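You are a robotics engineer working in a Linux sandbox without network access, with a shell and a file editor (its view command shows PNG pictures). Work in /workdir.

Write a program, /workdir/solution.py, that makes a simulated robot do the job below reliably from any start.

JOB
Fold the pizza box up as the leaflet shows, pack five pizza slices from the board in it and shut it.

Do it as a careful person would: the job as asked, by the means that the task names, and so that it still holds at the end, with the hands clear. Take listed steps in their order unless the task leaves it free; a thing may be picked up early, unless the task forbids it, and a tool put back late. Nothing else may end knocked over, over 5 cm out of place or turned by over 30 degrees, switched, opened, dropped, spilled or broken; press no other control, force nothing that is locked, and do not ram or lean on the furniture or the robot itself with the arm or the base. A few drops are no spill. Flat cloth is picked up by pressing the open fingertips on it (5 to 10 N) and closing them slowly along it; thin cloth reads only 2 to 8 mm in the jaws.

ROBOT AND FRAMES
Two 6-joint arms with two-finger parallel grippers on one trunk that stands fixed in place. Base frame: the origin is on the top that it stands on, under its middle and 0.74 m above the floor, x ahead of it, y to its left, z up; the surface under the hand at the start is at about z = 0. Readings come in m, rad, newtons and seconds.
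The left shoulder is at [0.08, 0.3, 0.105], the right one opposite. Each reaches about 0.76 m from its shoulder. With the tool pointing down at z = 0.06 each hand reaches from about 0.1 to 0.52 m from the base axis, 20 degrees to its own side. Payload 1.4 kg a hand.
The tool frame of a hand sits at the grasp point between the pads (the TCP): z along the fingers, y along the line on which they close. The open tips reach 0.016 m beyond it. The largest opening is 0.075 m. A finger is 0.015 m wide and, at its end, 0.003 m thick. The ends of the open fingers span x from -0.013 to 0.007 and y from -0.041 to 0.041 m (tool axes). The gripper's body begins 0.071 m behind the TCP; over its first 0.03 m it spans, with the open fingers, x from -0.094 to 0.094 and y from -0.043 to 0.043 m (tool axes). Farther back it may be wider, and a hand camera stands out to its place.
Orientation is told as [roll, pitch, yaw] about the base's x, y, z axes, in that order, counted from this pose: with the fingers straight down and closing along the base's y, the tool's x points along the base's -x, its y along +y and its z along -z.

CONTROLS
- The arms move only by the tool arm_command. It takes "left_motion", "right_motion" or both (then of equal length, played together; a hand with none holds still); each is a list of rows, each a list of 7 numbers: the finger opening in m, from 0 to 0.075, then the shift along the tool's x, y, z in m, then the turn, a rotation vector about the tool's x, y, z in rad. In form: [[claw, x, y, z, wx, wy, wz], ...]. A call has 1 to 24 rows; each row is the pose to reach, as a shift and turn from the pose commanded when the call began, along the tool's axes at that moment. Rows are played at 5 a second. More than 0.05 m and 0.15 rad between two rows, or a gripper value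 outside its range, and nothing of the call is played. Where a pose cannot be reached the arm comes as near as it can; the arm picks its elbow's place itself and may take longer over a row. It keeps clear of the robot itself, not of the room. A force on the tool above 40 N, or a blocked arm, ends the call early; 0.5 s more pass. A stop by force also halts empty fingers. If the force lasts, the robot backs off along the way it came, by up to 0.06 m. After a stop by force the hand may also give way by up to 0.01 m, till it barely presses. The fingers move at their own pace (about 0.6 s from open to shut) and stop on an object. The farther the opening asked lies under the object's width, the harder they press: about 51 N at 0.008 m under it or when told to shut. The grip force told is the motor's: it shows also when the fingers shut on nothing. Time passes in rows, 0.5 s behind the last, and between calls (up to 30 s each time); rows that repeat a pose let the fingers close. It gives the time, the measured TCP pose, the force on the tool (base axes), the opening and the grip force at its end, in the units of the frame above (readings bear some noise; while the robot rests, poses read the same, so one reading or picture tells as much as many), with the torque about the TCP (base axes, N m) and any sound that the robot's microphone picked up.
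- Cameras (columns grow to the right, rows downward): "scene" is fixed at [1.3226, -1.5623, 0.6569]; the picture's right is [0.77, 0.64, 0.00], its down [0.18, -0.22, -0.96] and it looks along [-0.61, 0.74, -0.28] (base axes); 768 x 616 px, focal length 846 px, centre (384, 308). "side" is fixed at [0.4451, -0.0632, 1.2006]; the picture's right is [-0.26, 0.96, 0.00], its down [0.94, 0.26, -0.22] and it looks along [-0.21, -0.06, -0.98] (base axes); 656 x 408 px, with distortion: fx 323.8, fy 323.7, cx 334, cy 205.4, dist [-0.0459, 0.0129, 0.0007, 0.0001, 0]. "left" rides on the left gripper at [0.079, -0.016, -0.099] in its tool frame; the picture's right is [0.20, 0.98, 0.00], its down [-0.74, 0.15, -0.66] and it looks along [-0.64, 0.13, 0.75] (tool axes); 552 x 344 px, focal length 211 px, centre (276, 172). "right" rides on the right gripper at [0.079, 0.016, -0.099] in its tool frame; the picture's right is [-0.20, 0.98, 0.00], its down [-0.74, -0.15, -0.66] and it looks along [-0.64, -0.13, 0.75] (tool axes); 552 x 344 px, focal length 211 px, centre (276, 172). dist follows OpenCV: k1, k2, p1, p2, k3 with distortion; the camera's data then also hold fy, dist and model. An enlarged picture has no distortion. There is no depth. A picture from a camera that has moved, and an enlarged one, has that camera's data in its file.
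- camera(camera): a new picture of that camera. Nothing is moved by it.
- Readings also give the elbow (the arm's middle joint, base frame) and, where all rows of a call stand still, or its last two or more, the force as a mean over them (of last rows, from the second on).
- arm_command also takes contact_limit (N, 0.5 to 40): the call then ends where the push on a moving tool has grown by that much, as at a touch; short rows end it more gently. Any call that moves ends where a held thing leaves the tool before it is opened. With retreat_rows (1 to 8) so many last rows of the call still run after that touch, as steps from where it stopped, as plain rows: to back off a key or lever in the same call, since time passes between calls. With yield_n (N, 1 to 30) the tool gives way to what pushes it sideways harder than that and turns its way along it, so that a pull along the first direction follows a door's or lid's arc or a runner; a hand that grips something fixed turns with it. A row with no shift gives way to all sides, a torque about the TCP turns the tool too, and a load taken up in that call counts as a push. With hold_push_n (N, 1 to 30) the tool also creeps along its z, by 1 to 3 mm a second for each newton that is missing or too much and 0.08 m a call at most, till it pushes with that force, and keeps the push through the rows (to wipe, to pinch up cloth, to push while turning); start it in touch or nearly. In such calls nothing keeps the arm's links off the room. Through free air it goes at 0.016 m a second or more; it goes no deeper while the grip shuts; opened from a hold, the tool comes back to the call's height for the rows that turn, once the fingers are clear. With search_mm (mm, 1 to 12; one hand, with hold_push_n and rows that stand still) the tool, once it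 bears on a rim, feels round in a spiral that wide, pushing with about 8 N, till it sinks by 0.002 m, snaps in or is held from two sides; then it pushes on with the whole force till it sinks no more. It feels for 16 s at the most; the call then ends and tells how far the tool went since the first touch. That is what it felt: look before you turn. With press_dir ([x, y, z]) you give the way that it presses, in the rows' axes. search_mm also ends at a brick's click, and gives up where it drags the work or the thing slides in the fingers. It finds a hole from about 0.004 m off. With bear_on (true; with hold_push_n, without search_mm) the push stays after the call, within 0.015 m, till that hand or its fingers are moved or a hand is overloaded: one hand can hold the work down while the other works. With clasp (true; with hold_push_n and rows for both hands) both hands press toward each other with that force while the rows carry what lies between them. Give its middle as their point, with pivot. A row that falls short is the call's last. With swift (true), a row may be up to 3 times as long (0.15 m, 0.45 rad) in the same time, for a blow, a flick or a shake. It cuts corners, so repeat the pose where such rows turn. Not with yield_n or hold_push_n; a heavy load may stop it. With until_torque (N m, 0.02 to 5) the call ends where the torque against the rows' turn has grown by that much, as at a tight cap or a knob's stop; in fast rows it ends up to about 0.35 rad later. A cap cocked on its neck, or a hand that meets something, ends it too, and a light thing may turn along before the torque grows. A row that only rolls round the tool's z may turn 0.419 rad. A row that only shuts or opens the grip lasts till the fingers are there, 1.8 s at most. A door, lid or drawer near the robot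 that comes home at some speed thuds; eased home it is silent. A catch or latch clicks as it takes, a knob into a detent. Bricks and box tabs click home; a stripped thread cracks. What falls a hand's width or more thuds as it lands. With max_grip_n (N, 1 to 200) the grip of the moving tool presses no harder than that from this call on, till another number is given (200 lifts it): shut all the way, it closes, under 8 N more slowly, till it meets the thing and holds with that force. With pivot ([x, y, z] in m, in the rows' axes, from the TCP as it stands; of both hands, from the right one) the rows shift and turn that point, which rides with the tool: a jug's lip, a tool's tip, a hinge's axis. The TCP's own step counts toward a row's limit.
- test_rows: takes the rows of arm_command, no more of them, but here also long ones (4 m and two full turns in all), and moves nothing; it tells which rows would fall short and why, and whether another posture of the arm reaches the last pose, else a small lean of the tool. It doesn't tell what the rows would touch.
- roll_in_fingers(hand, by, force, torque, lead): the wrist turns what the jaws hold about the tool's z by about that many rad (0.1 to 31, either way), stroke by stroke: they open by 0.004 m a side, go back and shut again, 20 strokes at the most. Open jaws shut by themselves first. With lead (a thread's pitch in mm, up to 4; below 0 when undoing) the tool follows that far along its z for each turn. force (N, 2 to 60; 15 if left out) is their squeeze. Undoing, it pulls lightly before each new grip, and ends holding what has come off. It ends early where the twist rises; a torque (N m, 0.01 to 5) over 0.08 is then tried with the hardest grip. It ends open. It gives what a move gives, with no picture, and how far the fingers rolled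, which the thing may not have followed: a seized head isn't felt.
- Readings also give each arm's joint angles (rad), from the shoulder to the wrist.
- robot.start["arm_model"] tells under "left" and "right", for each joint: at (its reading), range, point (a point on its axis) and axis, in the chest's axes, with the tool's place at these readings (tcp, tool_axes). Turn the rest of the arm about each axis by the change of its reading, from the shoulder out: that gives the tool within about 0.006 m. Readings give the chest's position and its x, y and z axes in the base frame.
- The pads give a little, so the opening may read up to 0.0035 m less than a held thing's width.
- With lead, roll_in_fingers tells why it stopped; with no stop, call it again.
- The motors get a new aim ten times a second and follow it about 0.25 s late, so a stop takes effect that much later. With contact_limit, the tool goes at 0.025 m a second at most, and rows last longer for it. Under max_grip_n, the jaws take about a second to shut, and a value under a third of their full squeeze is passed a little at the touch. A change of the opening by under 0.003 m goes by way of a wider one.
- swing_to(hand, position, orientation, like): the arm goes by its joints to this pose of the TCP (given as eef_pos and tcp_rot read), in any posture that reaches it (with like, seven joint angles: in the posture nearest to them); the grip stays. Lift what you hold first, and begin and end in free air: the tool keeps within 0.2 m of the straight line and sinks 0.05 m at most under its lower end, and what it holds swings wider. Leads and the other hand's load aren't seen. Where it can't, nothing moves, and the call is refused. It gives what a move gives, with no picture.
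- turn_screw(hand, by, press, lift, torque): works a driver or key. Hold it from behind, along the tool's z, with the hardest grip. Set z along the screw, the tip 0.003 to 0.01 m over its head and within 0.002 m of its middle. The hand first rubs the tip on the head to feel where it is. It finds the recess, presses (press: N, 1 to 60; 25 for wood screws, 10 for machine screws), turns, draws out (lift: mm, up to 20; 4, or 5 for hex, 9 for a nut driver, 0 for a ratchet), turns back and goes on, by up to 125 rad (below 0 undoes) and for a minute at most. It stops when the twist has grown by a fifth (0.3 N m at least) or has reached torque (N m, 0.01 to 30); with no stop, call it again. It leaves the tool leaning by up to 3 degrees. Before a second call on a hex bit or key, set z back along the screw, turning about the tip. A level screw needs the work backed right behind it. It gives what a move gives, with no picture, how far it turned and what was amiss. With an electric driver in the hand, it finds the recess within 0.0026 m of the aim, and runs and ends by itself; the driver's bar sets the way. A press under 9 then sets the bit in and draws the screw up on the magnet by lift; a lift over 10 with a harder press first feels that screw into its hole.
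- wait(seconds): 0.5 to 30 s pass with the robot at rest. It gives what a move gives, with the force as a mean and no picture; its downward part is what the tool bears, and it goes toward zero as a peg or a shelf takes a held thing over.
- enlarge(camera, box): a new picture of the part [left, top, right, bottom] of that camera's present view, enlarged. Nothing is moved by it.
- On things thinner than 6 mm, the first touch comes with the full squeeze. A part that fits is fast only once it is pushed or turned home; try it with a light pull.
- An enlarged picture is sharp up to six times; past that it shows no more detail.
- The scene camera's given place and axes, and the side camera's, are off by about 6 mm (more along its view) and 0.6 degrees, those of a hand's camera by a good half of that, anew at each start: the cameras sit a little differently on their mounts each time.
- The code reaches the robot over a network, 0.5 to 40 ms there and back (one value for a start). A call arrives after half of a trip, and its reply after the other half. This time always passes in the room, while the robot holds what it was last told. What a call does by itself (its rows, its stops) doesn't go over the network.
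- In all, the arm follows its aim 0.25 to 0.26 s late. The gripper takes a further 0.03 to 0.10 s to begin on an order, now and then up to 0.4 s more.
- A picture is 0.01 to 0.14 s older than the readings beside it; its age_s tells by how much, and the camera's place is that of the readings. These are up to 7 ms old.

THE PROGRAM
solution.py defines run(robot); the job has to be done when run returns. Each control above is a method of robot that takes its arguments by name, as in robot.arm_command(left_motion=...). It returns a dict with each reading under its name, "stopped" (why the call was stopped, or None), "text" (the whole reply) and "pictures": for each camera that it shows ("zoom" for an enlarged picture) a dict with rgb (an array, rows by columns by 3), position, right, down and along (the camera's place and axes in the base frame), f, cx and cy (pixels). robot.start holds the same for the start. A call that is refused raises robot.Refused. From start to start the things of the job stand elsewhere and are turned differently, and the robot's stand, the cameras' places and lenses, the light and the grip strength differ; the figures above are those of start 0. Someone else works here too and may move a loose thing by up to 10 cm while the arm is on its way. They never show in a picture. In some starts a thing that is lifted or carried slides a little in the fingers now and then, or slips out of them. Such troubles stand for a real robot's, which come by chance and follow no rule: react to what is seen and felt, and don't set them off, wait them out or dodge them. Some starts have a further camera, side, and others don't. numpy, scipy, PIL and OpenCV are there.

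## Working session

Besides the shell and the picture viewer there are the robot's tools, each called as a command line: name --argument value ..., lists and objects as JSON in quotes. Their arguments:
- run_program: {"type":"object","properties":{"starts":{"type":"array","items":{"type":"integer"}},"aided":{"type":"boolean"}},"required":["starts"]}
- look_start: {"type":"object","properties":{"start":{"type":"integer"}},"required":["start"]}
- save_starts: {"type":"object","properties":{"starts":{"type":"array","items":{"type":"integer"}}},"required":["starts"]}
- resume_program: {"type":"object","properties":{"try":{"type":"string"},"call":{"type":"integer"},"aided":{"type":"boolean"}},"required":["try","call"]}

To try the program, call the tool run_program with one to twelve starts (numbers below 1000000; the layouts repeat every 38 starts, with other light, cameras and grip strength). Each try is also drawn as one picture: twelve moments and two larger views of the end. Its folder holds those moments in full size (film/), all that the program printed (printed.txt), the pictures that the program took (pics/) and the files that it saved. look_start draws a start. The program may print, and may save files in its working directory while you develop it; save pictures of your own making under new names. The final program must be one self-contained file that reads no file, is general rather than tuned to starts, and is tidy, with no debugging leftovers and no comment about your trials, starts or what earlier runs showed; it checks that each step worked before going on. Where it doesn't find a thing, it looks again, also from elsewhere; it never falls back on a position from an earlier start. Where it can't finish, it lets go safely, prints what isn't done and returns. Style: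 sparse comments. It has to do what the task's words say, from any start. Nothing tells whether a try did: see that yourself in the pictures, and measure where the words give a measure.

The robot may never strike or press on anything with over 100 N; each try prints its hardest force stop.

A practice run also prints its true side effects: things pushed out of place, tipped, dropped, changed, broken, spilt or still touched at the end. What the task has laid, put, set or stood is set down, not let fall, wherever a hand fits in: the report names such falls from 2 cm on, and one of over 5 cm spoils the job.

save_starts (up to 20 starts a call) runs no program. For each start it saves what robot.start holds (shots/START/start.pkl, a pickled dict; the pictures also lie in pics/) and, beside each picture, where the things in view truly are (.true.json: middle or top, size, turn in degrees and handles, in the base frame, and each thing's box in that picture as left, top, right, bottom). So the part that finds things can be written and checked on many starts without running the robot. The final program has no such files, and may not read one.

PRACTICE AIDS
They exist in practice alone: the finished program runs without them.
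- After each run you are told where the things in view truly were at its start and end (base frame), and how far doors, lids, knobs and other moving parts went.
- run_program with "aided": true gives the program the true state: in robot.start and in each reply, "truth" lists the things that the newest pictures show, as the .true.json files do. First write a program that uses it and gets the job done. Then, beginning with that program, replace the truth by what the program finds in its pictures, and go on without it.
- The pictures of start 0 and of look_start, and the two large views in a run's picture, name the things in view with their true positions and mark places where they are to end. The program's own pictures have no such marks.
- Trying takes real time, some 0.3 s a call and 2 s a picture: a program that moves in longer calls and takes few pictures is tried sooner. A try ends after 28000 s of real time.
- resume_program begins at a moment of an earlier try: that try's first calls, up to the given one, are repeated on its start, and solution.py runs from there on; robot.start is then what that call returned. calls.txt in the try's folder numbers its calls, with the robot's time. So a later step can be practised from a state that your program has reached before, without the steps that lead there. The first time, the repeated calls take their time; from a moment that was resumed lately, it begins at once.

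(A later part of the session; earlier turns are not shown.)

```bash
cd /workdir && cat src/sight.py && cat src/card.py
```

```text
class Plan:
    """A level raster in a frame's x and y, onto which pictures are laid."""

    def __init__(self, frame, low, high, cell, height=0.0):
        self.frame, self.low, self.cell = frame, vec(*low), cell
        self.xy = np.stack(np.meshgrid(*[np.arange(a, b + cell / 2, cell) for a, b in zip(low, high)], indexing='ij'), -1)
        self.points = apply(frame, np.insert(self.xy, 2, height, 2))

    def lay(self, world, view):
        """The log colours of the cells, and which of them are in sight."""
        uv, depth = view.project(world.eye(view), self.points)
        colour = view.sample(view.log, uv)
        seen = ~np.isnan(colour[..., 0]) & (depth > 0.04) & (view.sample(world.robot_mask(view), uv, 1) == 0)
        return np.nan_to_num(colour, nan=4.0), seen


    def fall(self, value, seen, blur):
        """The direction in which a value drops from cell to cell, as complex numbers of up to unit size."""
        g = -(ndimage.gaussian_filter(value, 0.7, (1, 0)) + 1j * ndimage.gaussian_filter(value, 0.7, (0, 1)))
        return ndimage.gaussian_filter(g / (np.abs(g) + 0.07) * ndimage.binary_erosion(seen, iterations=2), blur / self.cell)

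    def match(self, field, spots, weights, headings):
        """How well a pattern of weights at spots (x + iy) suits the field, for each heading and each cell as its origin."""
        shape = [fft.next_fast_len(n + int(np.abs(spots).max() / self.cell)) for n in field.shape]
        spectrum, out = fft.fft2(field, shape), []
        for spin in np.exp(1j * np.asarray(headings)):
            kernel, p = np.zeros(shape, np.complex64), np.round(spots * spin / self.cell)
            np.add.at(kernel, (p.real.astype(int), p.imag.astype(int)), weights * (spin if np.iscomplexobj(weights) else 1))
            out.append(fft.ifft2(spectrum * fft.fft2(kernel).conj()).real[:field.shape[0], :field.shape[1]])
        return np.array(out)

    def peaks(self, score, headings, apart):
        """The best places in turn, as score and pose, each this far from those before it."""
        best, which = score.max(0), score.argmax(0)
        while best.max() > -np.inf:
            i = np.unravel_index(best.argmax(), best.shape)
            yield best[i], self.frame @ flat_pose(*self.xy[i], headings[which[i]])
            best[np.linalg.norm(self.xy - self.xy[i], axis=2) < apart] = -np.inf


def warmth(colour):
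    return colour[..., 0] - colour[..., 2]


def outline_places(world, views, plan, value, outline, normals, headings):
    """Places where the value drops outward all along this outline."""
    field, count, spots, normals = 0, 1, outline @ (1, 1j), normals @ (1, 1j)
    for view in views:
        colour, seen = plan.lay(world, view)
        weight = 0.5 if view.camera == 'scene' else 1
        field, count = field + weight * plan.fall(value(colour), seen, 0.012 if view.camera in HANDS else 0.008), count + weight * seen
    sides = [np.round(np.angle(normals) / rad(90)) % 4 == k for k in range(4)]
    score = sum(np.sqrt(np.maximum(plan.match(field / count, spots[side], normals[side], headings) / side.sum(), 0) + 0.01) for side in sides)
    return plan.peaks(score, headings, 0.05)


def blank_places(world, views):
    beyond = MARK_XY + 0.012 * MARK_NORMAL
    rim = ~np.any([inside(panel['outline'], beyond) for panel in PANELS.values()], 0)
    plan, headings = Plan(np.eye(4), (-0.3, -0.9), (0.95, 0.9), 0.008), np.radians(np.arange(0, 360, 4))
    for cameras, count in ((['scene'], 3), (HANDS, 2), (['side'], 1)):
        if group := [view for view in views if view.camera in cameras]:
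            places = outline_places(world, group, plan, lambda colour: colour.mean(2), MARK_XY[rim], MARK_NORMAL[rim], headings)
            yield from (T for _, T in itertools.islice(places, count))


def find_blank(world, views):
    """Searches the table for the flat blank, either way round. Tells whether it was found."""
    before = world.state(views)
    for T in blank_places(world, views):
        results = []
        for flip in (0, math.pi):
            world.put_box(T @ about(-0.066 * X, Z, flip), 0.015, 0.05)
            shown = sorted(views, key=lambda view: -np.abs(world.odds(view, world.marks(view))).sum() * (1 + (view.camera not in HANDS)))
            results.append((sum(settle(world, [view])[1] for view in shown[:4]), world.state(views), shown[4:]))
            world.restore(before)
        merit, state, rest = max(results, key=lambda r: r[0])
        if merit > 200:
            world.restore(state)
            for view in rest:
                settle(world, [view])
            return True
    return False


def find_board(world, views, near):
    """The board, whose middle lies near this point."""
    s = np.linspace(-0.95, 0.95, 40)
    outline = np.array([(k, t)[::d] for d in (1, -1) for k in (1, -1) for t in s])
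    plan = Plan(pose((*near[:2], 0)), (-0.34, -0.34), (0.34, 0.34), 0.004, BOARD[2] * 0.7)
    places = outline_places(world, views, plan, warmth, outline * BOARD[:2], np.trunc(outline), np.radians(np.arange(0, 180, 2)))
    return next(T for _, T in places if np.linalg.norm(T[:2, 3] - near[:2]) < 0.16)


def _topping():
    """Spots on and around a slice's top, their yellowness (cheese, sauce, crust, sausage), and how alike all slices are there."""
    x, y = (a.ravel() for a in np.meshgrid(np.arange(-28, 29, 2), np.arange(-62, 63, 2)))
    sausage = np.minimum(np.hypot(x, y + 26), np.hypot(x, y - 8))
    value = np.select([(np.abs(x) > 21) | (np.abs(y) > 53), y > 39, y > 33, sausage < 13.5], [0, 0.15, -0.4, -0.6], 0.28)
    return (x + 1j * y) / 1000, value - value.mean(), np.select([sausage < 9, sausage < 17], [0.3, 0.05], 1)


SPOTS, TOPPING, ALIKE = _topping()


def yellowness(colour):
    return np.clip(colour @ (-1, 2, -1), -0.7, 0.4)


def slice_fit(view, eye, T):
    """How like a slice the picture is at this place (up to 1), and how much of the place is in sight."""
    uv, depth = view.project(eye, apply(T, np.column_stack([SPOTS.real, SPOTS.imag, 0 * ALIKE + SLICE[2]]))[None])
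    colour = view.sample(view.log, uv)[0]
    seen = ~np.isnan(colour[:, 0]) & (depth[0] > 0.03) & (view.sample(view.hidden, uv, 1)[0] == 0)
    if seen.mean() < 0.3:
        return 0, 0
    cov = np.cov(yellowness(colour[seen]) + 0.3 * colour[seen, 1], TOPPING[seen], aweights=ALIKE[seen])
    return cov[0, 1] / np.sqrt((cov[0, 0] + 0.004) * cov[1, 1] + 1e-9), seen.mean()


def find_slices(world, view, near, half, ground):
    """The slices that this view shows lying at this height around a point: worth of the sighting, and pose."""
    plan = Plan(pose((*near[:2], ground)), (-half, -half), (half, half), 0.004, SLICE[2])
    colour, seen = plan.lay(world, view)
    red = ndimage.binary_opening(seen & (yellowness(colour) < -0.25) & (colour[..., 0] - colour[..., 1] > 0.4), np.ones((3, 3)))
    if not red.any():
        return []
    plan = Plan(plan.frame, plan.xy[red].min(0) - 0.06, plan.xy[red].max(0) + 0.06, 0.004, SLICE[2])
    colour, seen = plan.lay(world, view)
    found, eye, headings = [], world.eye(view), np.radians(np.arange(0, 360, 12))
    for score, T in itertools.islice(plan.peaks(plan.match(yellowness(colour) * seen, SPOTS, TOPPING, headings), headings, 0.036), 10):
        if score < 0.25 * TOPPING @ TOPPING:
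            break
        fits = [optimize.minimize(lambda p: -slice_fit(view, eye, T @ flat_pose(*p))[0], start, method='Nelder-Mead',
                                  options=dict(initial_simplex=start + np.diag([0.003, 0.003, 0.08, 0])[:, :3], xatol=0.01, fatol=0.002))
                for start in (vec(0, 0, 0), vec(0, -0.018, math.pi))]
        T = T @ flat_pose(*min(fits, key=lambda fit: fit.fun).x)
        like, seen = slice_fit(view, eye, T)
        if like > 0.5 and seen > 0.5:
            found.append((like * seen, T))
    return distinct(found)


def distinct(sightings):
    kept = []
    for worth, T in sorted(sightings, key=lambda s: -s[0]):
        if all(outside(U, SLICE, T[:3, 3]) > 0.012 for _, U in kept):
            kept.append((worth, T))
    return kept


def find_table(world, views, board):
    """The rectangle around the robot that is as grey as its top, with the warmer floor outside."""
    plan = Plan(np.eye(4), (-1, -1), (1, 1), 0.008)
    votes, count = np.zeros((2, *plan.xy.shape[:2]))
    near = (np.linalg.norm(plan.xy - (0.1, 0), axis=2) < 0.5)
    for view in views:
        colour, seen = plan.lay(world, view)
        seen &= (np.linalg.norm(plan.xy, axis=2) < 0.9) & (plan.xy[..., 0] > -0.1) & (outside(board, BOARD, plan.xy) > 0.02)
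        if (seen & near).sum() > 50:
            warm = ndimage.median_filter(warmth(colour), 3)
            grey = min(0.25, np.percentile(warm[seen & near], 30))
            weight = seen * (0.4 if view.camera == 'scene' else 1)
            votes, count = votes + weight * np.clip((grey + 0.17 - warm) / 0.1, -1, 1), count + weight
    votes = votes / (count + 0.3) + 0.5 * (outside(board, BOARD, plan.xy) < 0.02)
    middle, best = len(votes) // 2, (-np.inf,)
    for yaw in np.radians(np.arange(-45, 45, 1.5)):
        at = (plan.xy @ turn(Z, yaw)[:2, :2].T - plan.low) / plan.cell
        turned = ndimage.map_coordinates(votes, np.moveaxis(at, 2, 0), order=1)
        edges = np.array([[middle - 12, middle + 12]] * 2)
        for axis in (1, 0) * 3:
            sums = np.cumsum(np.moveaxis(turned, axis, 0)[:, slice(*edges[1 - axis])].sum(1) + 0.01)
            edges[axis] = np.argmin(sums[:middle - 10]) + 1, middle + 11 + np.argmax(sums[middle + 10:])
        best = max(best, (turned[slice(*edges[0]), slice(*edges[1])].sum(), yaw, (edges - 0.5) * plan.cell - 1), key=lambda b: b[0])
    _, yaw, edges = best
    return flat_pose(0, 0, yaw) @ pose((*edges.mean(1), 0)), np.diff(edges)[:, 0] / 2


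CHAINS = [('front', 'rim', 'inner'), ('back', 'lid')] + [(name,) for name in FOLDS if name[-1] in '+-' or name == 'flap']


def fold_cases(names):
    if len(names) == 1:
        return np.radians(np.arange(-1.5, 120, 1.5))[:, None]
    if len(names) == 2:
        return np.radians([(back, lid) for back in range(0, 97, 6) for lid in range(-6, 102, 2)])
    loose = [(front, rim, curl - rim) for front in range(0, 95, 3) for curl in range(0, 128, 4) for rim in [min(curl, 25 + curl / 5)]]
    return np.radians(loose + [[LOCKED[name] for name in names]])


def settle(world, views, known=NAMES):
    """Fits the box to the views, leaving out those that don't agree with it. Gives the ones that do, and their merit."""
    before = world.state(views)
    while views:
        world.fit(views, known)
        merit = [world.merit(view, known) for view in views]
        if min(merit) > 0:
            return views, sum(merit)
        world.restore(before)
        views = [view for view, m in zip(views, merit) if m > min(merit)]
    return [], 0


def best_of(world, views, attempts):
    """Tries each of these: a shift of the box, how far it may be off, and the panels to go by. Keeps the best fit."""
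    before, results = world.state(views), []
    for move, shift, known in attempts:
        world.x[:3] += move
        world.loosen(shift, 4 * shift)
        results.append((*settle(world, views, known), world.state(views)))
        world.restore(before)
    good, merit, state = max(results, key=lambda r: r[1])
    if good:
        world.restore(state)
    return good, merit


ROUND_ABOUT = [vec(0.07 * math.cos(a), 0.07 * math.sin(a), 0) for a in np.radians(np.arange(0, 360, 60))] + [0.3 * Z, -0.3 * Z]


def study(world, views, likely, doubtful, wide=False):
    """Finds the box in the views and reads the doubtful folds, given sets of likely angles.
    Gives how sure each chain of folds is, or None if the box wasn't found."""
    chains = [names for names in CHAINS if set(names) & set(doubtful)]
    known = [name for name in NAMES if name not in branch(*sum(chains, ()))]
    good, merit = best_of(world, views, [(0, 0.008, known)])
    if merit < 80 or len(good) < len(views):
        good, merit = best_of(world, views, [(0, 0.008 * (not good), known), (0, 0.008, NAMES), (0, 0.025, known)])
    for moves, choices in (([0], (NAMES, lying(world.folds()))), (ROUND_ABOUT * wide, (known,)), (ROUND_ABOUT * wide, (NAMES,))):
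        if moves and not good:
            good = best_of(world, views, [(move, 0.03, panels) for move in moves for panels in choices])[0]
    if not good:
        return None
    odds, sure = dict(zip(NAMES, world.agreement(good, known))), {}
    todo = [names for names in CHAINS if names in chains or sum(odds[name] for name in names) < -12]
    for k, names in enumerate(todo):
        if names[0] in LOCKED and locked(world.folds()) and not (names == CHAINS[0] and names in chains):
            continue
        cases, before = fold_cases(names), world.state()
        off = np.min([np.abs(np.cumsum(cases - [folds[name] for name in names], 1)).max(1) for folds in likely], 0)
        unread = branch(*sum((later for later in todo[k + 1:] if later in chains), ()))
        sure[names] = world.read(good, names, cases, -np.minimum(off / 0.2, 5), [name for name in NAMES if name not in unread])
        world.scores[names] = world.last
        if names not in chains and sure[names] < 0.9:
            world.restore(before)
        if locked(world.folds()):
            world.latch()
    if todo:
        world.fit(good)
    return sure


# The blank in its own frame, in mm: x runs from the lid to the front wall, y across, z up.
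THICK = 0.003


def _mirror(half):
    return half + [(x, -y) for x, y in reversed(half)]


def _panels():
    rows = [
        ('base', None, (0, 0), Z, _mirror([(-79, 126.5), (79, 126.5)])),
        ('front', 'base', (79, 0), -Y, _mirror([(79, 127.9), (128.1, 127.9)])),
        ('rim', 'front', (128.1, 0), -Y, _mirror([(128.1, 123.7), (134.8, 123.7)])),
        ('inner', 'rim', (134.8, 0), -Y, _mirror([(134.8, 123.7), (181.8, 120.5), (181.8, 87.3), (184.9, 85.3),
                                                  (184.9, 54.7), (181.8, 52.7)])),
        ('back', 'base', (-79, 0), Y, _mirror([(-128.2, 126.7), (-79, 126.7)])),
        ('lid', 'back', (-128.2, 0), Y, _mirror([(-276.2, 122.5), (-128.2, 122.5)])),
        ('flap', 'lid', (-276.2, 0), Y, _mirror([(-317, 105.5), (-276.2, 117.5)])),
    ]
    for s, t in ((1, '+'), (-1, '-')):
        for name, parent, (x, y), axis, outline in [
            ('side', 'base', (0, 126.5), s * X, [(-76.4, 126.5), (-76.4, 175.7), (76.4, 175.7), (76.4, 126.5)]),
            ('ear', 'side' + t, (75.8, 0), -Y, [(75.8, 130.6), (75.8, 173.9), (115.4, 173.9), (135.5, 163.9), (135.5, 130.6)]),
            ('heel', 'side' + t, (-75.8, 0), Y, [(-132.2, 130.6), (-132.2, 163.9), (-112.4, 173.9), (-75.8, 173.9), (-75.8, 130.6)]),
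            ('wing', 'lid', (0, 122.2), s * X, [(-269.5, 122.2), (-253.5, 163.3), (-180, 163.3), (-162.3, 154.6), (-145.8, 141.7),
                                                (-136, 130.5), (-134.3, 122.2)]),
        ]:
            rows.append((name + t, parent, (x, s * y), axis, [(a, s * b) for a, b in outline][::s]))
    return {name: dict(parent=parent, point=vec(x / 1000, y / 1000, THICK / 2), axis=axis, outline=np.array(outline) / 1000)
            for name, parent, (x, y), axis, outline in rows}


PANELS = _panels()
NAMES = list(PANELS)
FOLDS = NAMES[1:]
SLOTS = [np.array([(70, 51.8 * s), (74.8, 51.8 * s), (74.8, 88.6 * s), (70, 88.6 * s)])[::s] / 1000 for s in (1, -1)]


def _swing(panel):
    S = np.zeros((4, 4))
    S[:3, :3] = np.cross(np.eye(3), panel['axis'])
    S[:3, 3] = -S[:3, :3] @ panel['point']
    return S


SWINGS = {name: _swing(PANELS[name]) for name in FOLDS}


def panel_frames(folds):
    """Where each panel's flat coordinates lie in the box frame, for these fold angles (rad; single or in stacks)."""
    out = {'base': np.eye(4)}
    for name, S in SWINGS.items():
        a = np.asarray(folds.get(name, 0.0))[..., None, None]
        out[name] = out[PANELS[name]['parent']] @ (np.eye(4) + np.sin(a) * S + (1 - np.cos(a)) * (S @ S))
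    return out


LOCKED = {'front': 89.5, 'rim': 83, 'inner': 96, 'side+': 89.5, 'side-': 89.5, 'ear+': 90, 'ear-': 90}


def locked(folds):
    return folds['front'] > rad(80) and folds['rim'] + folds['inner'] > rad(165)


def enclosed(folds):
    return ['ear+', 'ear-'] * int(locked(folds))


def branch(*names):
    """These panels and all that hang on them."""
    out = list(names)
    for name in FOLDS:
        if PANELS[name]['parent'] in out and name not in out:
            out.append(name)
    return out


def inside(outline, xy):
    a, b = outline, np.roll(outline, -1, 0)
    x, y = xy[:, :1], xy[:, 1:2]
    rise = np.where(b[:, 1] == a[:, 1], 1e-12, b[:, 1] - a[:, 1])
    cross = ((a[:, 1] > y) != (b[:, 1] > y)) & (x < a[:, 0] + (y - a[:, 1]) * (b[:, 0] - a[:, 0]) / rise)
    return cross.sum(1) % 2 == 1


def _edge_marks(step=0.005):
    """Points along all cuts and creases: panel, place, outward normal, and the fold that a crease belongs to."""
    marks = []
    for i, (name, p) in enumerate(PANELS.items()):
        others = [n for n in FOLDS if n == name or PANELS[n]['parent'] == name]
        for outline in [p['outline']] + (SLOTS if name == 'base' else []):
            for a, b in zip(outline, np.roll(outline, -1, 0)):
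                length = np.linalg.norm(b - a)
                normal = vec(a[1] - b[1], b[0] - a[0]) / length
                n = round(length / step)
                for k in range(n):
                    m = a + (b - a) * (k + 0.5) / n
                    fold = -1
                    for o in others:
                        q = PANELS[o]
                        near = abs(np.cross(q['axis'], vec(*m, 0) - q['point'])[2]) < 0.001
                        partner = PANELS[q['parent'] if o == name else o]['outline']
                        if near and inside(partner, (m + 0.0015 * normal)[None])[0]:
                            fold = FOLDS.index(o)
                    marks.append((i, *m, *normal, fold))
    marks = np.array(marks)
    return marks[:, 0].astype(int), marks[:, 1:3], marks[:, 3:5], marks[:, 5].astype(int)


MARK_PANEL, MARK_XY, MARK_NORMAL, MARK_FOLD = _edge_marks()
```

```bash
cd /workdir && cat seg.sh; ls runs | grep 047 | tr '\n' ' '; ./seg.sh 047_start0 "shut" 1 | cut -c1-220 | head -40; cat src/rig.py
```

```text
#!/bin/bash
# seg.sh run pattern [nth]
awk -v p="$2" -v k="${3:-1}" '/^#/{f=0; if (index($0,p)) {n++; if (n==k) f=1}} f' runs/$1/log.txt | grep -v "TEXT" | sed -E 's/ cpu [0-9.]+//; s/stopped: stopped in //; s/the force on the tool passed its limit//; s/\(the readings.*//' | grep -v '^SNAG stopped' | cut -c1-130
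047_start0 047_start10 047_start12 047_start14 047_start17 047_start19 047_start2 047_start3 047_start44 047_start5 047_start8 047_start9 # ('shut', 'lid') right cost 0.6 call 554 t=1041
  hold l tip=87,27,28 w=0 e=0,0,-0 F=-1,2,0 g=26 
   check 1 moved 3,0,0 err -2,0,-0
  r tip=-248,-44,61 w=75 e=-0,0,1 F=0,-1,1 g=0 
  r tip=13,-42,167 w=75 e=1,1,1 F=2,-1,3 g=1 box=305,-154,2 -265 t0 lid=24
  r tip=61,-40,106 w=75 e=0,1,1 F=-1,-0,4 g=0 box=304,-155,2 -265 t0 lid=66
  r tip=61,-41,105 w=75 e=0,1,1 F=-1,-1,2 g=0 box=305,-155,2 -265 t0 flap=112
  r tip=64,-40,94 w=74 e=1,2,0 F=-3,-6,22 g=0 flap=101 lid=71
  r tip=68,-42,89 w=74 e=1,2,-0 F=-1,0,2 g=0 box=302,-140,2 -268 t0 flap=74 lid=79
   row 8 (right hand):  at 42 N 
   study riscsi back:79/0.00 flap:7/0.00
   study riscsiri back:79/0.00 flap:7/0.00
   study riscsiriri back:84/0.00 flap:8/0.00
   study scsiririle back:48/0.86 flap:89/0.61 heel-:88/0.10
   look 300,-140,92 err -1,0,-0 -> back=48 flap=89 lid=36 rim=83 WRONG back:48~41 flap:89~74 lid:36~45


STIFFNESS = vec(200, 220, 220, 13.2, 11, 10)
OPEN = 0.075


class Snag(Exception):
    """A move that did not go as planned."""


class Overload(Snag):
    """A move that was stopped by force."""


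def other(hand):
    return HANDS[1 - HANDS.index(hand)]


def tip_pose(point, R, side=0.0):
    """The tool pose that puts the fingertips' middle (or the spot `side` along the tool's y) at the point."""
    return pose(point - R @ vec(0, side, TIP), R)


class Step:
    """One aim of a hand: true tool pose, opening asked, a force to exert at a point, and the opening expected."""

    def __init__(self, T, jaw, force=(0, 0, 0), at=None, span=None):
        self.T, self.jaw, self.span = T, jaw, jaw if span is None else span
        self.at = apply(T, (0, 0, TIP)) if at is None else at
        self.wrench = np.r_[force, np.cross(self.at - T[:3, 3], force)]

    def placed(self, frame, vigour=1.0):
        return Step(frame @ self.T, self.jaw, vigour * frame[:3, :3] @ self.wrench[:3], apply(frame, self.at), self.span)


class Rig:
    """Moves the hands in true coordinates, allowing for the arms' errors and softness."""

    def __init__(self, robot):
        self.robot, self.now = robot, robot.start
        self.lenses = {name: View(name, picture, None) for name, picture in robot.start['pictures'].items()}
        self.fixed = [name for name in self.lenses if name not in HANDS]
        self.world = World(robot.start)
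        self.command, self.aim, self.synced = {}, {}, {}
        self.carrying, self.clicks = None, 0
        for hand in HANDS:
            self.rebase(hand, min(OPEN, self.now[hand + '_width']))

    def call(self, name, **args):
        reply = getattr(self.robot, name)(**args)
        if 'left_eef_pos' in reply:
            self.clicks += sum(line.count('click') for line in reply['text'].splitlines() if line.startswith('heard'))
            self.now = dict(reply, clicks=self.clicks)
        return reply

    def tool(self, hand):
        return self.world.tool(hand, self.now)

    def width(self, hand):
        return self.now[hand + '_width']

    def posture(self, hand, T=None):
        return self.world.chain[hand].joints([self.aim[hand].T if T is None else T])[0][0]

    def balls(self, hand):
        return arm_balls(self.world.chain[hand], self.posture(hand), self.width(hand))

    def rebase(self, hand, jaw):
        self.command[hand], self.aim[hand], self.synced[hand] = read_pose(self.now, hand), Step(self.tool(hand), jaw), False

    def motor_poses(self, hand, steps):
        chain = self.world.chain[hand]
        out = []
        for step, q in zip(steps, self.world.motor_joints(hand, [s.T for s in steps])):
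            if step.wrench.any():
                q = q + chain.jacobian(q).T @ step.wrench / STIFFNESS
            out.append(chain.forward(np.clip(q, chain.range[:, 0] + 0.03, chain.range[:, 1] - 0.03)))
        return out

    def between(self, hand, steps, pace, twist):
        """Fills in rows between the steps, so that none is longer than pace (m) and twist (rad)."""
        out, a = [], self.aim[hand]
        for b in steps:
            jaw = a.jaw if abs(b.jaw - a.jaw) < 0.0032 and b.jaw > 0 else b.jaw
            d, angle = gap(a.T, b.T)
            n = max(1, math.ceil(max(d / pace, angle / twist, np.abs(b.wrench - a.wrench)[:3].max() / 5) - 0.01))
            for s in np.arange(1, n + 1) / n:
                out.append(Step(blend(a.T, b.T, s), jaw))
                out[-1].wrench = a.wrench + s * (b.wrench - a.wrench)
            a = out[-1]
        return out

    def move(self, hand, *steps, pace=0.03, twist=0.145, rest=0, **options):
        rows = self.between(hand, steps, pace, twist)
        rows += rows[-1:] * rest
        todo = list(zip(self.motor_poses(hand, rows), rows))
        while todo:
            part, last = [], self.command[hand]
            while todo and len(part) < 24:
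                T, row = todo[0]
                d, angle = gap(last, T)
                n = math.ceil(max(d / 0.049, angle / 0.149))
                last = blend(last, T, 1 / n) if n > 1 else todo.pop(0)[0]
                part.append((last, row))
            shifts = [inv(self.command[hand]) @ T for T, _ in part]
            motion = [[float(np.clip(row.jaw, 0, OPEN)), *D[:3, 3].tolist(), *rotvec(D[:3, :3]).tolist()]
                      for D, (_, row) in zip(shifts, part)]
            reply = self.call('arm_command', **{hand + '_motion': motion}, **options)
            self.command[hand], self.aim[hand] = part[-1]
            slip = re.search(r'row (\d+).*held thing left', reply['stopped'] or '')
            if slip and self.carrying != hand:
                todo = part[int(slip[1]):] + todo
                self.command = {h: read_pose(self.now, h) for h in HANDS}
            elif reply['stopped'] or any('out of reach' in key for key in reply):
                for h in HANDS if reply['stopped'] else [hand]:
                    self.rebase(h, self.aim[h].jaw)
                raise (Overload if 'force' in (reply['stopped'] or '') else Snag)(reply['stopped'] or 'out of reach')

    def swing(self, hand, T):
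        M = self.motor_poses(hand, [Step(T, 0)])[0]
        like = np.insert(self.posture(hand, M), 2, 0).tolist()
        orientation = Rotation.from_matrix(M[:3, :3] @ DOWN).as_euler('xyz').tolist()
        try:
            reply = self.call('swing_to', hand=hand, position=M[:3, 3].tolist(), orientation=orientation, like=like)
        except self.robot.Refused:
            return
        if reply['stopped']:
            self.rebase(hand, self.aim[hand].jaw)
            raise Snag(reply['stopped'])
        self.command[hand], self.aim[hand], self.synced[hand] = M, Step(T, self.aim[hand].jaw), True

    def feel(self, hand, step, spot, height, stay=0):
        """Touches down with this spot of the tool on something of known height. Gives the error that remains."""
        self.move(hand, Step(shifted(step.T, 0.006 * Z), step.jaw), rest=1)
        free = self.now[hand + '_force'][2]
        for dz in np.arange(0, -0.022, -0.003):
            self.move(hand, Step(shifted(step.T, dz * Z), step.jaw, -7 * Z), pace=0.004, rest=1)
            push = self.now[hand + '_force'][2] - free
            if push > 3.5:
                break
        else:
            raise Snag('nothing under the finger')
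        height -= 0.00015 * push
        self.world.felt(hand, self.now, spot, height, 0.0007)
        here = self.tool(hand)
        self.aim[hand] = Step(here, step.jaw, -7 * Z)
        for force in (11, 15, 19, 22, 25):
            if self.now[hand + '_force'][2] - free < stay:
                self.move(hand, Step(here, step.jaw, -force * Z), rest=1)
        return apply(here, spot)[2] - height

    def view(self, camera, around=None, half=0.3):
        if around is None:
            return View(camera, self.call('camera', camera=camera)['pictures'][camera], self.now)
        whole = self.lenses[camera]
        centre, depth = whole.project(self.world.eye(whole), np.asarray(around, float))
        size = np.minimum(whole.size, whole.size / whole.size[0] * 2 * half * whole.f / depth)
        corner = np.clip(centre - size / 2, 0, whole.size - size)
        box = [int(a) for a in (*corner, *(corner + size))]
        return View(camera, self.call('enlarge', camera=camera, box=box)['pictures']['zoom'], self.now)
```

```bash
cd /workdir && cat src/dev.py | head -230; cat state.py; cat t_s8.py
```

```text
import pickle, time, traceback
T0 = time.time()
LOG = open('log.txt', 'w')
np.set_printoptions(suppress=True, precision=1, linewidth=200)
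SHORT = {'front wall': 'front', 'wall top': 'rim', 'inner wall': 'inner', 'back wall': 'back', 'lid': 'lid', 'lid flap': 'flap',
         'left side': 'side-', 'right side': 'side+', 'left front ear': 'ear-', 'right front ear': 'ear+',
         'left back ear': 'heel-', 'right back ear': 'heel+', 'left lid wing': 'wing-', 'right lid wing': 'wing+'}
TRUTH = dict(folds={}, seen=set(), box=None, slices=[], board=None)
RECORD, VIEWS, SHOWN, SAID, COUNT, FRESH, SNAP = [], [], {}, set(), [0], set(), set()


def log(*a):
    print(*a, file=LOG, flush=True)


def ints(a):
    return ','.join(f'{x:.0f}' for x in a)


def note(reply):
    if not reply.get('truth'):
        return
    TRUTH['seen'], TRUTH['slices'] = set(), []
    for t in reply['truth']:
        n = t['name'].replace('pizza box ', '')
        if n in SHORT:
            TRUTH['folds'][SHORT[n]] = t['now']; TRUTH['seen'].add(SHORT[n]); FRESH.add(SHORT[n])
        elif n == 'pizza box':
            TRUTH['box'] = t
        elif n == 'pizza slice':
            TRUTH['slices'].append(t)
        elif n == 'board':
            TRUTH['board'] = t


def hook(cls, name):
    def wrapper(f):
        old = getattr(cls, name)
        setattr(cls, name, lambda self, *a, **k: f(old, self, *a, **k))
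    return wrapper


@hook(Rig, 'call')
def _(old, self, name, **args):
    if self.now['time'] > OPT.get('limit', 9999) and not OPT.get('over'):
        OPT['over'] = 1
        raise Stuck('OUT OF TIME')
    r = old(self, name, **args)
    COUNT[0] += 1
    note(r)
    if 'left_eef_pos' in r:
        RECORD.append(dict(name=name, args=args, reply={k: v for k, v in r.items() if k not in ('pictures', 'text')}))
    if r.get('stopped'):
        log('   stopped:', r['stopped'][:110])
    for line in r['text'].split('\n'):
        if line.strip() and not line.startswith(('time', 'left_', 'right_', 'chest', 'truth', 'left joints allow', 'right joints allow')) and name not in ('camera', 'enlarge') and line[:40] not in SAID:
            log('   TEXT', line[:250])
            if 'short' not in line and 'sound' not in line and 'click' not in line and 'heard' not in line:
                SAID.add(line[:40])
    return r


def true_box():
    b = TRUTH['box']
    return flat_pose(b['centre'][0], b['centre'][1], rad(b['yaw'] - 90))


def true_slice(t):
    return pose(vec(*t['centre']) - 0.01 * Z, turn(Z, rad(t['yaw'])))


def box_error(w):
    if not TRUTH['box']:
        return ''
    return 'err ' + ints([*(w.x[:2] - true_box()[:2, 3]) * 1e3, deg(wrap(w.x[2] - yaw_of(true_box())))])


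def show(g, h, tag=''):
    b = TRUTH['box']
    T = g.tool(h); B = g.world.box()
    w = g.now[h + '_width']
    e = np.degrees(rotvec(T[:3, :3] @ g.aim[h].T[:3, :3].T))
    ang = ' '.join(f"{k}={v:.0f}" for k, v in sorted(TRUTH['folds'].items()) if abs(v - SHOWN.get(k, 0)) > 1.5)
    SHOWN.update({k: v for k, v in TRUTH['folds'].items() if abs(v - SHOWN.get(k, 0)) > 1.5})
    box = f" box={ints(vec(*b['centre']) * 1000)} {b['yaw'] - 90:.0f} t{b['tilt']}" if b else ''
    log(f"{tag} {h[0]} tip={ints(apply(inv(B) @ T, (0, 0, TIP)) * 1000)} w={w * 1000:.0f} e={ints(e)} F={ints(g.now[h + '_force'])} g={g.now[h + '_gripper_force']:.0f}" + (box if box != SHOWN.get('box') else '') + ' ' + ang)
    SHOWN['box'] = box


@hook(Rig, 'view')
def _(old, self, camera, around=None, half=0.3):
    v = old(self, camera, around, half)
    VIEWS.append(dict(camera=camera, jpg=cv2.imencode('.jpg', v.rgb, [cv2.IMWRITE_JPEG_QUALITY, 96, cv2.IMWRITE_JPEG_SAMPLING_FACTOR, cv2.IMWRITE_JPEG_SAMPLING_FACTOR_444])[1], f=v.f, centre=v.centre, told=v.told, call=COUNT[0], job=getattr(self, 'job_name', ('survey', '')),
                      reply={k: a for k, a in self.now.items() if k not in ('pictures', 'text')}, x=self.world.x.copy(), P=self.world.P.copy(),
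                      truth=pickle.loads(pickle.dumps(TRUTH)), site=dict(vars(self.site)), packed=self.packed))
    return v


@hook(Hands, 'play')
def _(old, self, hand, move, box, vigour):
    old(self, hand, move, box, vigour)
    show(self, hand, ' ')
    if self.job_name[0] in SNAP:
        self.view('scene', box[:3, 3] + 0.04 * Z, 0.25)


@hook(Hands, 'take_hold')
def _(old, self, hand, *a):
    old(self, hand, *a)
    show(self, hand, '  hold')


@hook(Packer, 'attempt')
def _(old, self, job, hand, way, *a):
    self.job_name = job.name
    log(f'# {job.name} {hand} cost {way.cost:.1f} call {COUNT[0]} t={self.now["time"]:.0f} cpu {time.process_time():.0f}')
    old(self, job, hand, way, *a)


@hook(Packer, 'move_box')
def _(old, self, jobs, ready):
    self.job_name = ('drag', 'box')
    log(f'# {self.job_name} for {ready[0].name} call {COUNT[0]} t={self.now["time"]:.0f} cpu {time.process_time():.0f}')
    old(self, jobs, ready)


_snag = Snag.__init__
Snag.__init__ = lambda self, *a: (log('SNAG', *a), _snag(self, *a))[1]
_study = study


def study(w, views, likely, doubtful, wide=False):
    sure = _study(w, views, likely, doubtful, wide)
    log('   study', ''.join(v.camera[:2] for v in views), 'LOST' if sure is None else ' '.join(f'{n[0]}:{deg(w.fold(n[0])):.0f}/{s:.2f}' for n, s in sure.items()))
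    return sure


@hook(Watcher, 'look')
def _(old, self, hand, likely, doubtful):
    FRESH.clear()
    old(self, hand, likely, doubtful)
    w, a = self.world, self.angles()
    ang = ' '.join(f"{k}={v:.0f}" for k, v in sorted(a.items()) if abs(v - SHOWN.get('e' + k, 0)) > 2.5)
    SHOWN.update({'e' + k: v for k, v in a.items() if abs(v - SHOWN.get('e' + k, 0)) > 2.5})
    bad = ' '.join(f"{k}:{a[k]:.0f}~{TRUTH['folds'][k]:.0f}" for k in sorted(FRESH) if abs(a[k] - TRUTH['folds'][k]) > (15 if k in ('rim', 'inner') else 6))
    log('   look', ints(w.x[:3] * [1e3, 1e3, 57.3]), box_error(w), '->', ang, 'WRONG ' + bad if bad else '')


@hook(Watcher, 'check_box')
def _(old, self, hand):
    x, n = self.world.x.copy(), COUNT[0]
    box = old(self, hand)
    log('   check', COUNT[0] - n, 'moved', ints((self.world.x - x)[:3] * [1e3, 1e3, 57.3]), box_error(self.world))
    return box


@hook(Watcher, 'find_pizza')
def _(old, self, *a):
    n = COUNT[0]
    old(self, *a)
    b = TRUTH['board']
    log('   pizza', len(self.site.slices), 'calls', COUNT[0] - n, 'board', ints(self.site.board[:2, 3] * 1e3), b and 'err ' + ints((self.site.board[:2, 3] - b['centre'][:2]) * 1e3), [round(T[2, 3] * 1e3) for T in self.site.slices])


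@hook(Watcher, 'slices_in_box')
def _(old, self, view):
    found = old(self, view)
    B = inv(self.world.box())
    log('   in box', [ints([*(B @ T)[:2, 3] * 1e3, deg(yaw_of(B @ T)) % 180]) for _, T in found],
        [ints([*apply(inv(true_box()), t['centre']) * 1e3, (t['yaw'] - TRUTH['box']['yaw'] + 90) % 180]) for t in TRUTH['slices']
         if np.abs(apply(inv(true_box()), t['centre'])[:2] / (0.09, 0.135)).max() <= 1])
    return found


def _plain(o):
    if isinstance(o, dict):
        return {k: _plain(v) for k, v in o.items()}
    if isinstance(o, (list, tuple)):
        return (list if isinstance(o, list) else tuple)(_plain(v) for v in o)
    return o


def variant(tag, options):
    import os
    for i in range(99):
        try:
            os.close(os.open(f'/tmp/variant_{tag}_{i}', os.O_CREAT | os.O_EXCL))
            break
        except FileExistsError:
            pass
    OPT.update(options[i % len(options)])
    log('variant', i, OPT, os.getcwd())


@hook(Packer, '__init__')
def _(old, self, robot):
    old(self, robot)
    if OPT.get('no_side'):
        self.fixed = ['scene']
        robot.start['pictures'].pop('side', None)


@hook(Packer, 'work')
def _(old, self):
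    try:
        old(self)
        log('DONE')
    except Stuck as e:
        log('STUCK', e)
        raise


_run = run


def logged_run(robot):
    note(robot.start)
    try:
        _run(robot)
    except Exception:
        log(traceback.format_exc())
        raise
    finally:
        pickle.dump(_plain(dict(views=VIEWS, record=RECORD, start=dict(robot.start))), open('rec.pkl', 'wb'))
        log(f'real {time.time() - T0:.0f} sim {RECORD[-1]["reply"]["time"]:.0f} cpu {time.process_time():.0f}')
"""Rebuilds the packer's state at a recorded view."""
import pickle, sys, time
for f in 'geom kin card body world space rig ops site plan jobs sight packer'.split():
    exec(compile(open(f'/workdir/src/{f}.py').read(), f'src/{f}.py', 'exec'))
np.set_printoptions(suppress=True, precision=1, linewidth=200)
class Bot:
    class Refused(Exception): pass
def state(run, call, R=None):
    R = R or pickle.load(open(f'/workdir/runs/{run}/rec.pkl', 'rb'))
    v = [v for v in R['views'] if v['call'] <= call][-1]
    b = Bot(); b.start = R['start']
    p = Packer(b)
    p.world.x, p.world.P = v['x'].copy(), v['P'].copy()
    vars(p.site).update(v['site']); p.packed = v['packed']
    p.now = v['reply']
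    for h in HANDS: p.rebase(h, p.width(h))
    p.latched = locked(p.world.folds()); p.R, p.v = R, v
    return p
exec(open('state.py').read())
p=state('047_start8',231)
print(p.v['call'],p.v['job'],{k:round(a) for k,a in p.angles().items()}, p.world.x[:3]*[1e3,1e3,57.3])
print('table',p.site.table[:2,3]*1e3,deg(yaw_of(p.site.table)),p.site.half*1e3,'board',p.site.board[:2,3]*1e3,deg(yaw_of(p.site.board)))
jobs=p.jobs(); job=jobs[0]; print(job.name,job.holds,len(job.ways),len(job.grips))
w=p.world
print('footing',p.footing(w.x[None,:3],w.folds())*1e3)
x, y, heading = w.x[:3]
grid = np.stack(np.meshgrid(x + 0.02 * np.arange(-int((x - 0.08) / 0.02), (0.6 - x) / 0.02), y + 0.02 * np.arange(-int((y + 0.6) / 0.02), (0.6 - y) / 0.02), heading + np.radians(np.arange(0, 360, 10)), indexing='ij'), -1)
places = grid.reshape(-1, 3)
origin = np.argmin(np.abs(places - w.x[:3]).sum(1))
least = np.minimum(0, p.footing(places[[origin]], w.folds())[0] - 0.003)
free = p.footing(places, w.folds(), least)
nodes = np.nonzero((free >= least).all(1))[0]
places, free, origin = places[nodes], free[nodes], np.searchsorted(nodes, origin)
grips = [g for g in wall_grips(job.angles) if g[2] < 0.03]
print(len(nodes),len(grips))
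usable = np.vstack([p.margins(up.round(2).tobytes(), lambda: [np.array([up, shifted(up, 0.045 * Z)])], places) for _, up, _ in grips]) > 0
print('usable here',usable[:,origin].astype(int))
effort, before = csgraph.dijkstra(drag_graph(grid.shape[:3], nodes, free, usable), directed=False, indices=origin, return_predecessors=True)
ok=np.isfinite(effort[:len(places)]); print('reachable',ok.sum())
for holds in (job.holds,('side',LOCK_SPOTS)):
    job.holds=holds
    m=p.job_margin(job,places); print('margin>0',(m>0).sum(),((m>0)&ok).sum())
    idx=np.nonzero((m>0)&ok)[0]; idx=idx[np.argsort(-m[idx])]
    for i in idx[::max(1,len(idx)//14)]:
        B=flat_pose(*places[i]); p.here=w.box()
        n=[sum(bool(p.sweep(h,job,way,B)) for way in job.ways) for h in HANDS]
        print((places[i]*[1e3,1e3,57.3]).round(),round(m[i]*1e3),n,bool(p.choose([job],B)))
```

```bash
cd /workdir && for s in 0 2 3 5 10 12 14 17 19 44; do echo "== $s"; ./seg.sh 047_start$s "shut" 1 | sed -n '6,14p' | grep -v study | cut -c1-110; done
```

```text
== 0
  r tip=61,-40,106 w=75 e=0,1,1 F=-1,-0,4 g=0 box=304,-155,2 -265 t0 lid=66
  r tip=61,-41,105 w=75 e=0,1,1 F=-1,-1,2 g=0 box=305,-155,2 -265 t0 flap=112
  r tip=64,-40,94 w=74 e=1,2,0 F=-3,-6,22 g=0 flap=101 lid=71
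  r tip=68,-42,89 w=74 e=1,2,-0 F=-1,0,2 g=0 box=302,-140,2 -268 t0 flap=74 lid=79
   row 8 (right hand):  at 42 N 
== 2
== 3
  r tip=62,29,103 w=74 e=0,1,1 F=-1,-3,2 g=0 box=270,70,2 -231 t0 lid=68
  r tip=61,29,102 w=75 e=-0,1,0 F=-1,-3,0 g=0 flap=113 lid=71
  r tip=63,31,85 w=75 e=-1,0,1 F=2,-1,3 g=0 box=271,66,2 -232 t0 flap=106 lid=82
  r tip=63,30,84 w=75 e=-1,1,1 F=2,-1,2 g=0 flap=93
  r tip=63,37,57 w=74 e=-2,1,0 F=-2,-4,18 g=0 box=271,65,2 -232 t0 lid=92
  r tip=65,26,73 w=75 e=0,0,-0 F=-1,0,-1 g=0 box=271,66,2 -232 t0 flap=91 lid=88
  r tip=48,19,120 w=75 e=1,-1,-1 F=1,0,-0 g=0 lid=67
== 5
== 10
== 12
  r tip=62,-62,102 w=75 e=1,1,1 F=-1,-0,2 g=0 lid=69
  r tip=60,-63,101 w=75 e=0,1,1 F=-0,-0,2 g=1 flap=114 lid=75
  r tip=63,-61,84 w=75 e=-0,2,1 F=-0,-2,4 g=0 box=310,-186,2 -263 t0 flap=110 lid=83
  r tip=64,-62,84 w=75 e=-0,2,1 F=0,-1,3 g=0 flap=92
  r tip=63,-55,58 w=74 e=-1,4,-0 F=-3,-2,21 g=0 box=309,-186,2 -263 t0 flap=89 lid=93
  r tip=65,-68,73 w=74 e=0,1,-0 F=-1,0,-1 g=0 box=310,-186,2 -263 t0 lid=90
  r tip=47,-76,119 w=74 e=0,-1,-1 F=1,0,-1 g=0 lid=66
== 14
  r tip=60,-67,105 w=75 e=0,1,1 F=-0,-2,3 g=0 lid=66
  r tip=60,-67,105 w=75 e=0,1,1 F=0,-0,3 g=0 flap=111
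  r tip=63,-66,94 w=75 e=0,1,0 F=0,-4,21 g=0 box=236,-84,2 -257 t0 flap=100 lid=71
  r tip=71,-68,92 w=75 e=2,2,-0 F=-0,0,7 g=0 box=232,-70,2 -258 t0 flap=28 lid=78
  r tip=68,-67,65 w=74 e=0,2,0 F=-2,-1,24 g=0 box=233,-71,1 -258 t0 flap=9 lid=88
  r tip=66,-71,75 w=75 e=1,1,-0 F=-1,1,-1 g=0 box=233,-71,2 -258 t0 flap=35
  r tip=50,-77,118 w=75 e=1,-0,-1 F=0,1,-1 g=0 flap=38 lid=64
== 17
  r tip=62,-62,104 w=74 e=1,2,1 F=-1,-0,3 g=0 box=273,-164,2 -266 t0 lid=67
  r tip=60,-63,104 w=74 e=0,2,0 F=-1,0,1 g=0 flap=116 lid=71
  r tip=65,-62,87 w=74 e=0,1,1 F=-1,-0,5 g=0 flap=120 lid=81
  r tip=65,-63,86 w=74 e=-0,2,0 F=-1,-1,1 g=0 box=273,-165,2 -266 t0 flap=92
  r tip=65,-58,59 w=74 e=-0,3,0 F=-2,-2,18 g=0 lid=92
  r tip=66,-70,75 w=74 e=1,0,-1 F=-0,-0,-1 g=0 flap=90 lid=88
  r tip=48,-77,121 w=74 e=0,-1,-1 F=-0,-0,-0 g=0 lid=65
== 19
  r tip=58,-10,105 w=74 e=1,2,1 F=-1,-0,4 g=0 box=300,-176,2 86 t0 lid=67
  r tip=58,-10,104 w=74 e=0,2,1 F=-1,-1,3 g=0 flap=115
  r tip=60,-10,87 w=74 e=-0,2,1 F=1,-1,4 g=0 flap=117 lid=81
  r tip=61,-10,87 w=74 e=-0,2,1 F=0,-2,2 g=0 flap=95
  r tip=58,-3,58 w=74 e=-2,4,1 F=1,1,15 g=0 box=299,-177,2 86 t0 back=88 lid=95
  r tip=63,-17,74 w=75 e=-0,0,-0 F=-1,-0,-1 g=0 box=300,-177,2 86 t0 lid=89
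  r tip=49,-21,119 w=75 e=0,-1,-1 F=1,1,-1 g=0 lid=67
   look 284,-173,86 err -16,4,0 -> back=84 lid=68 
== 44
```

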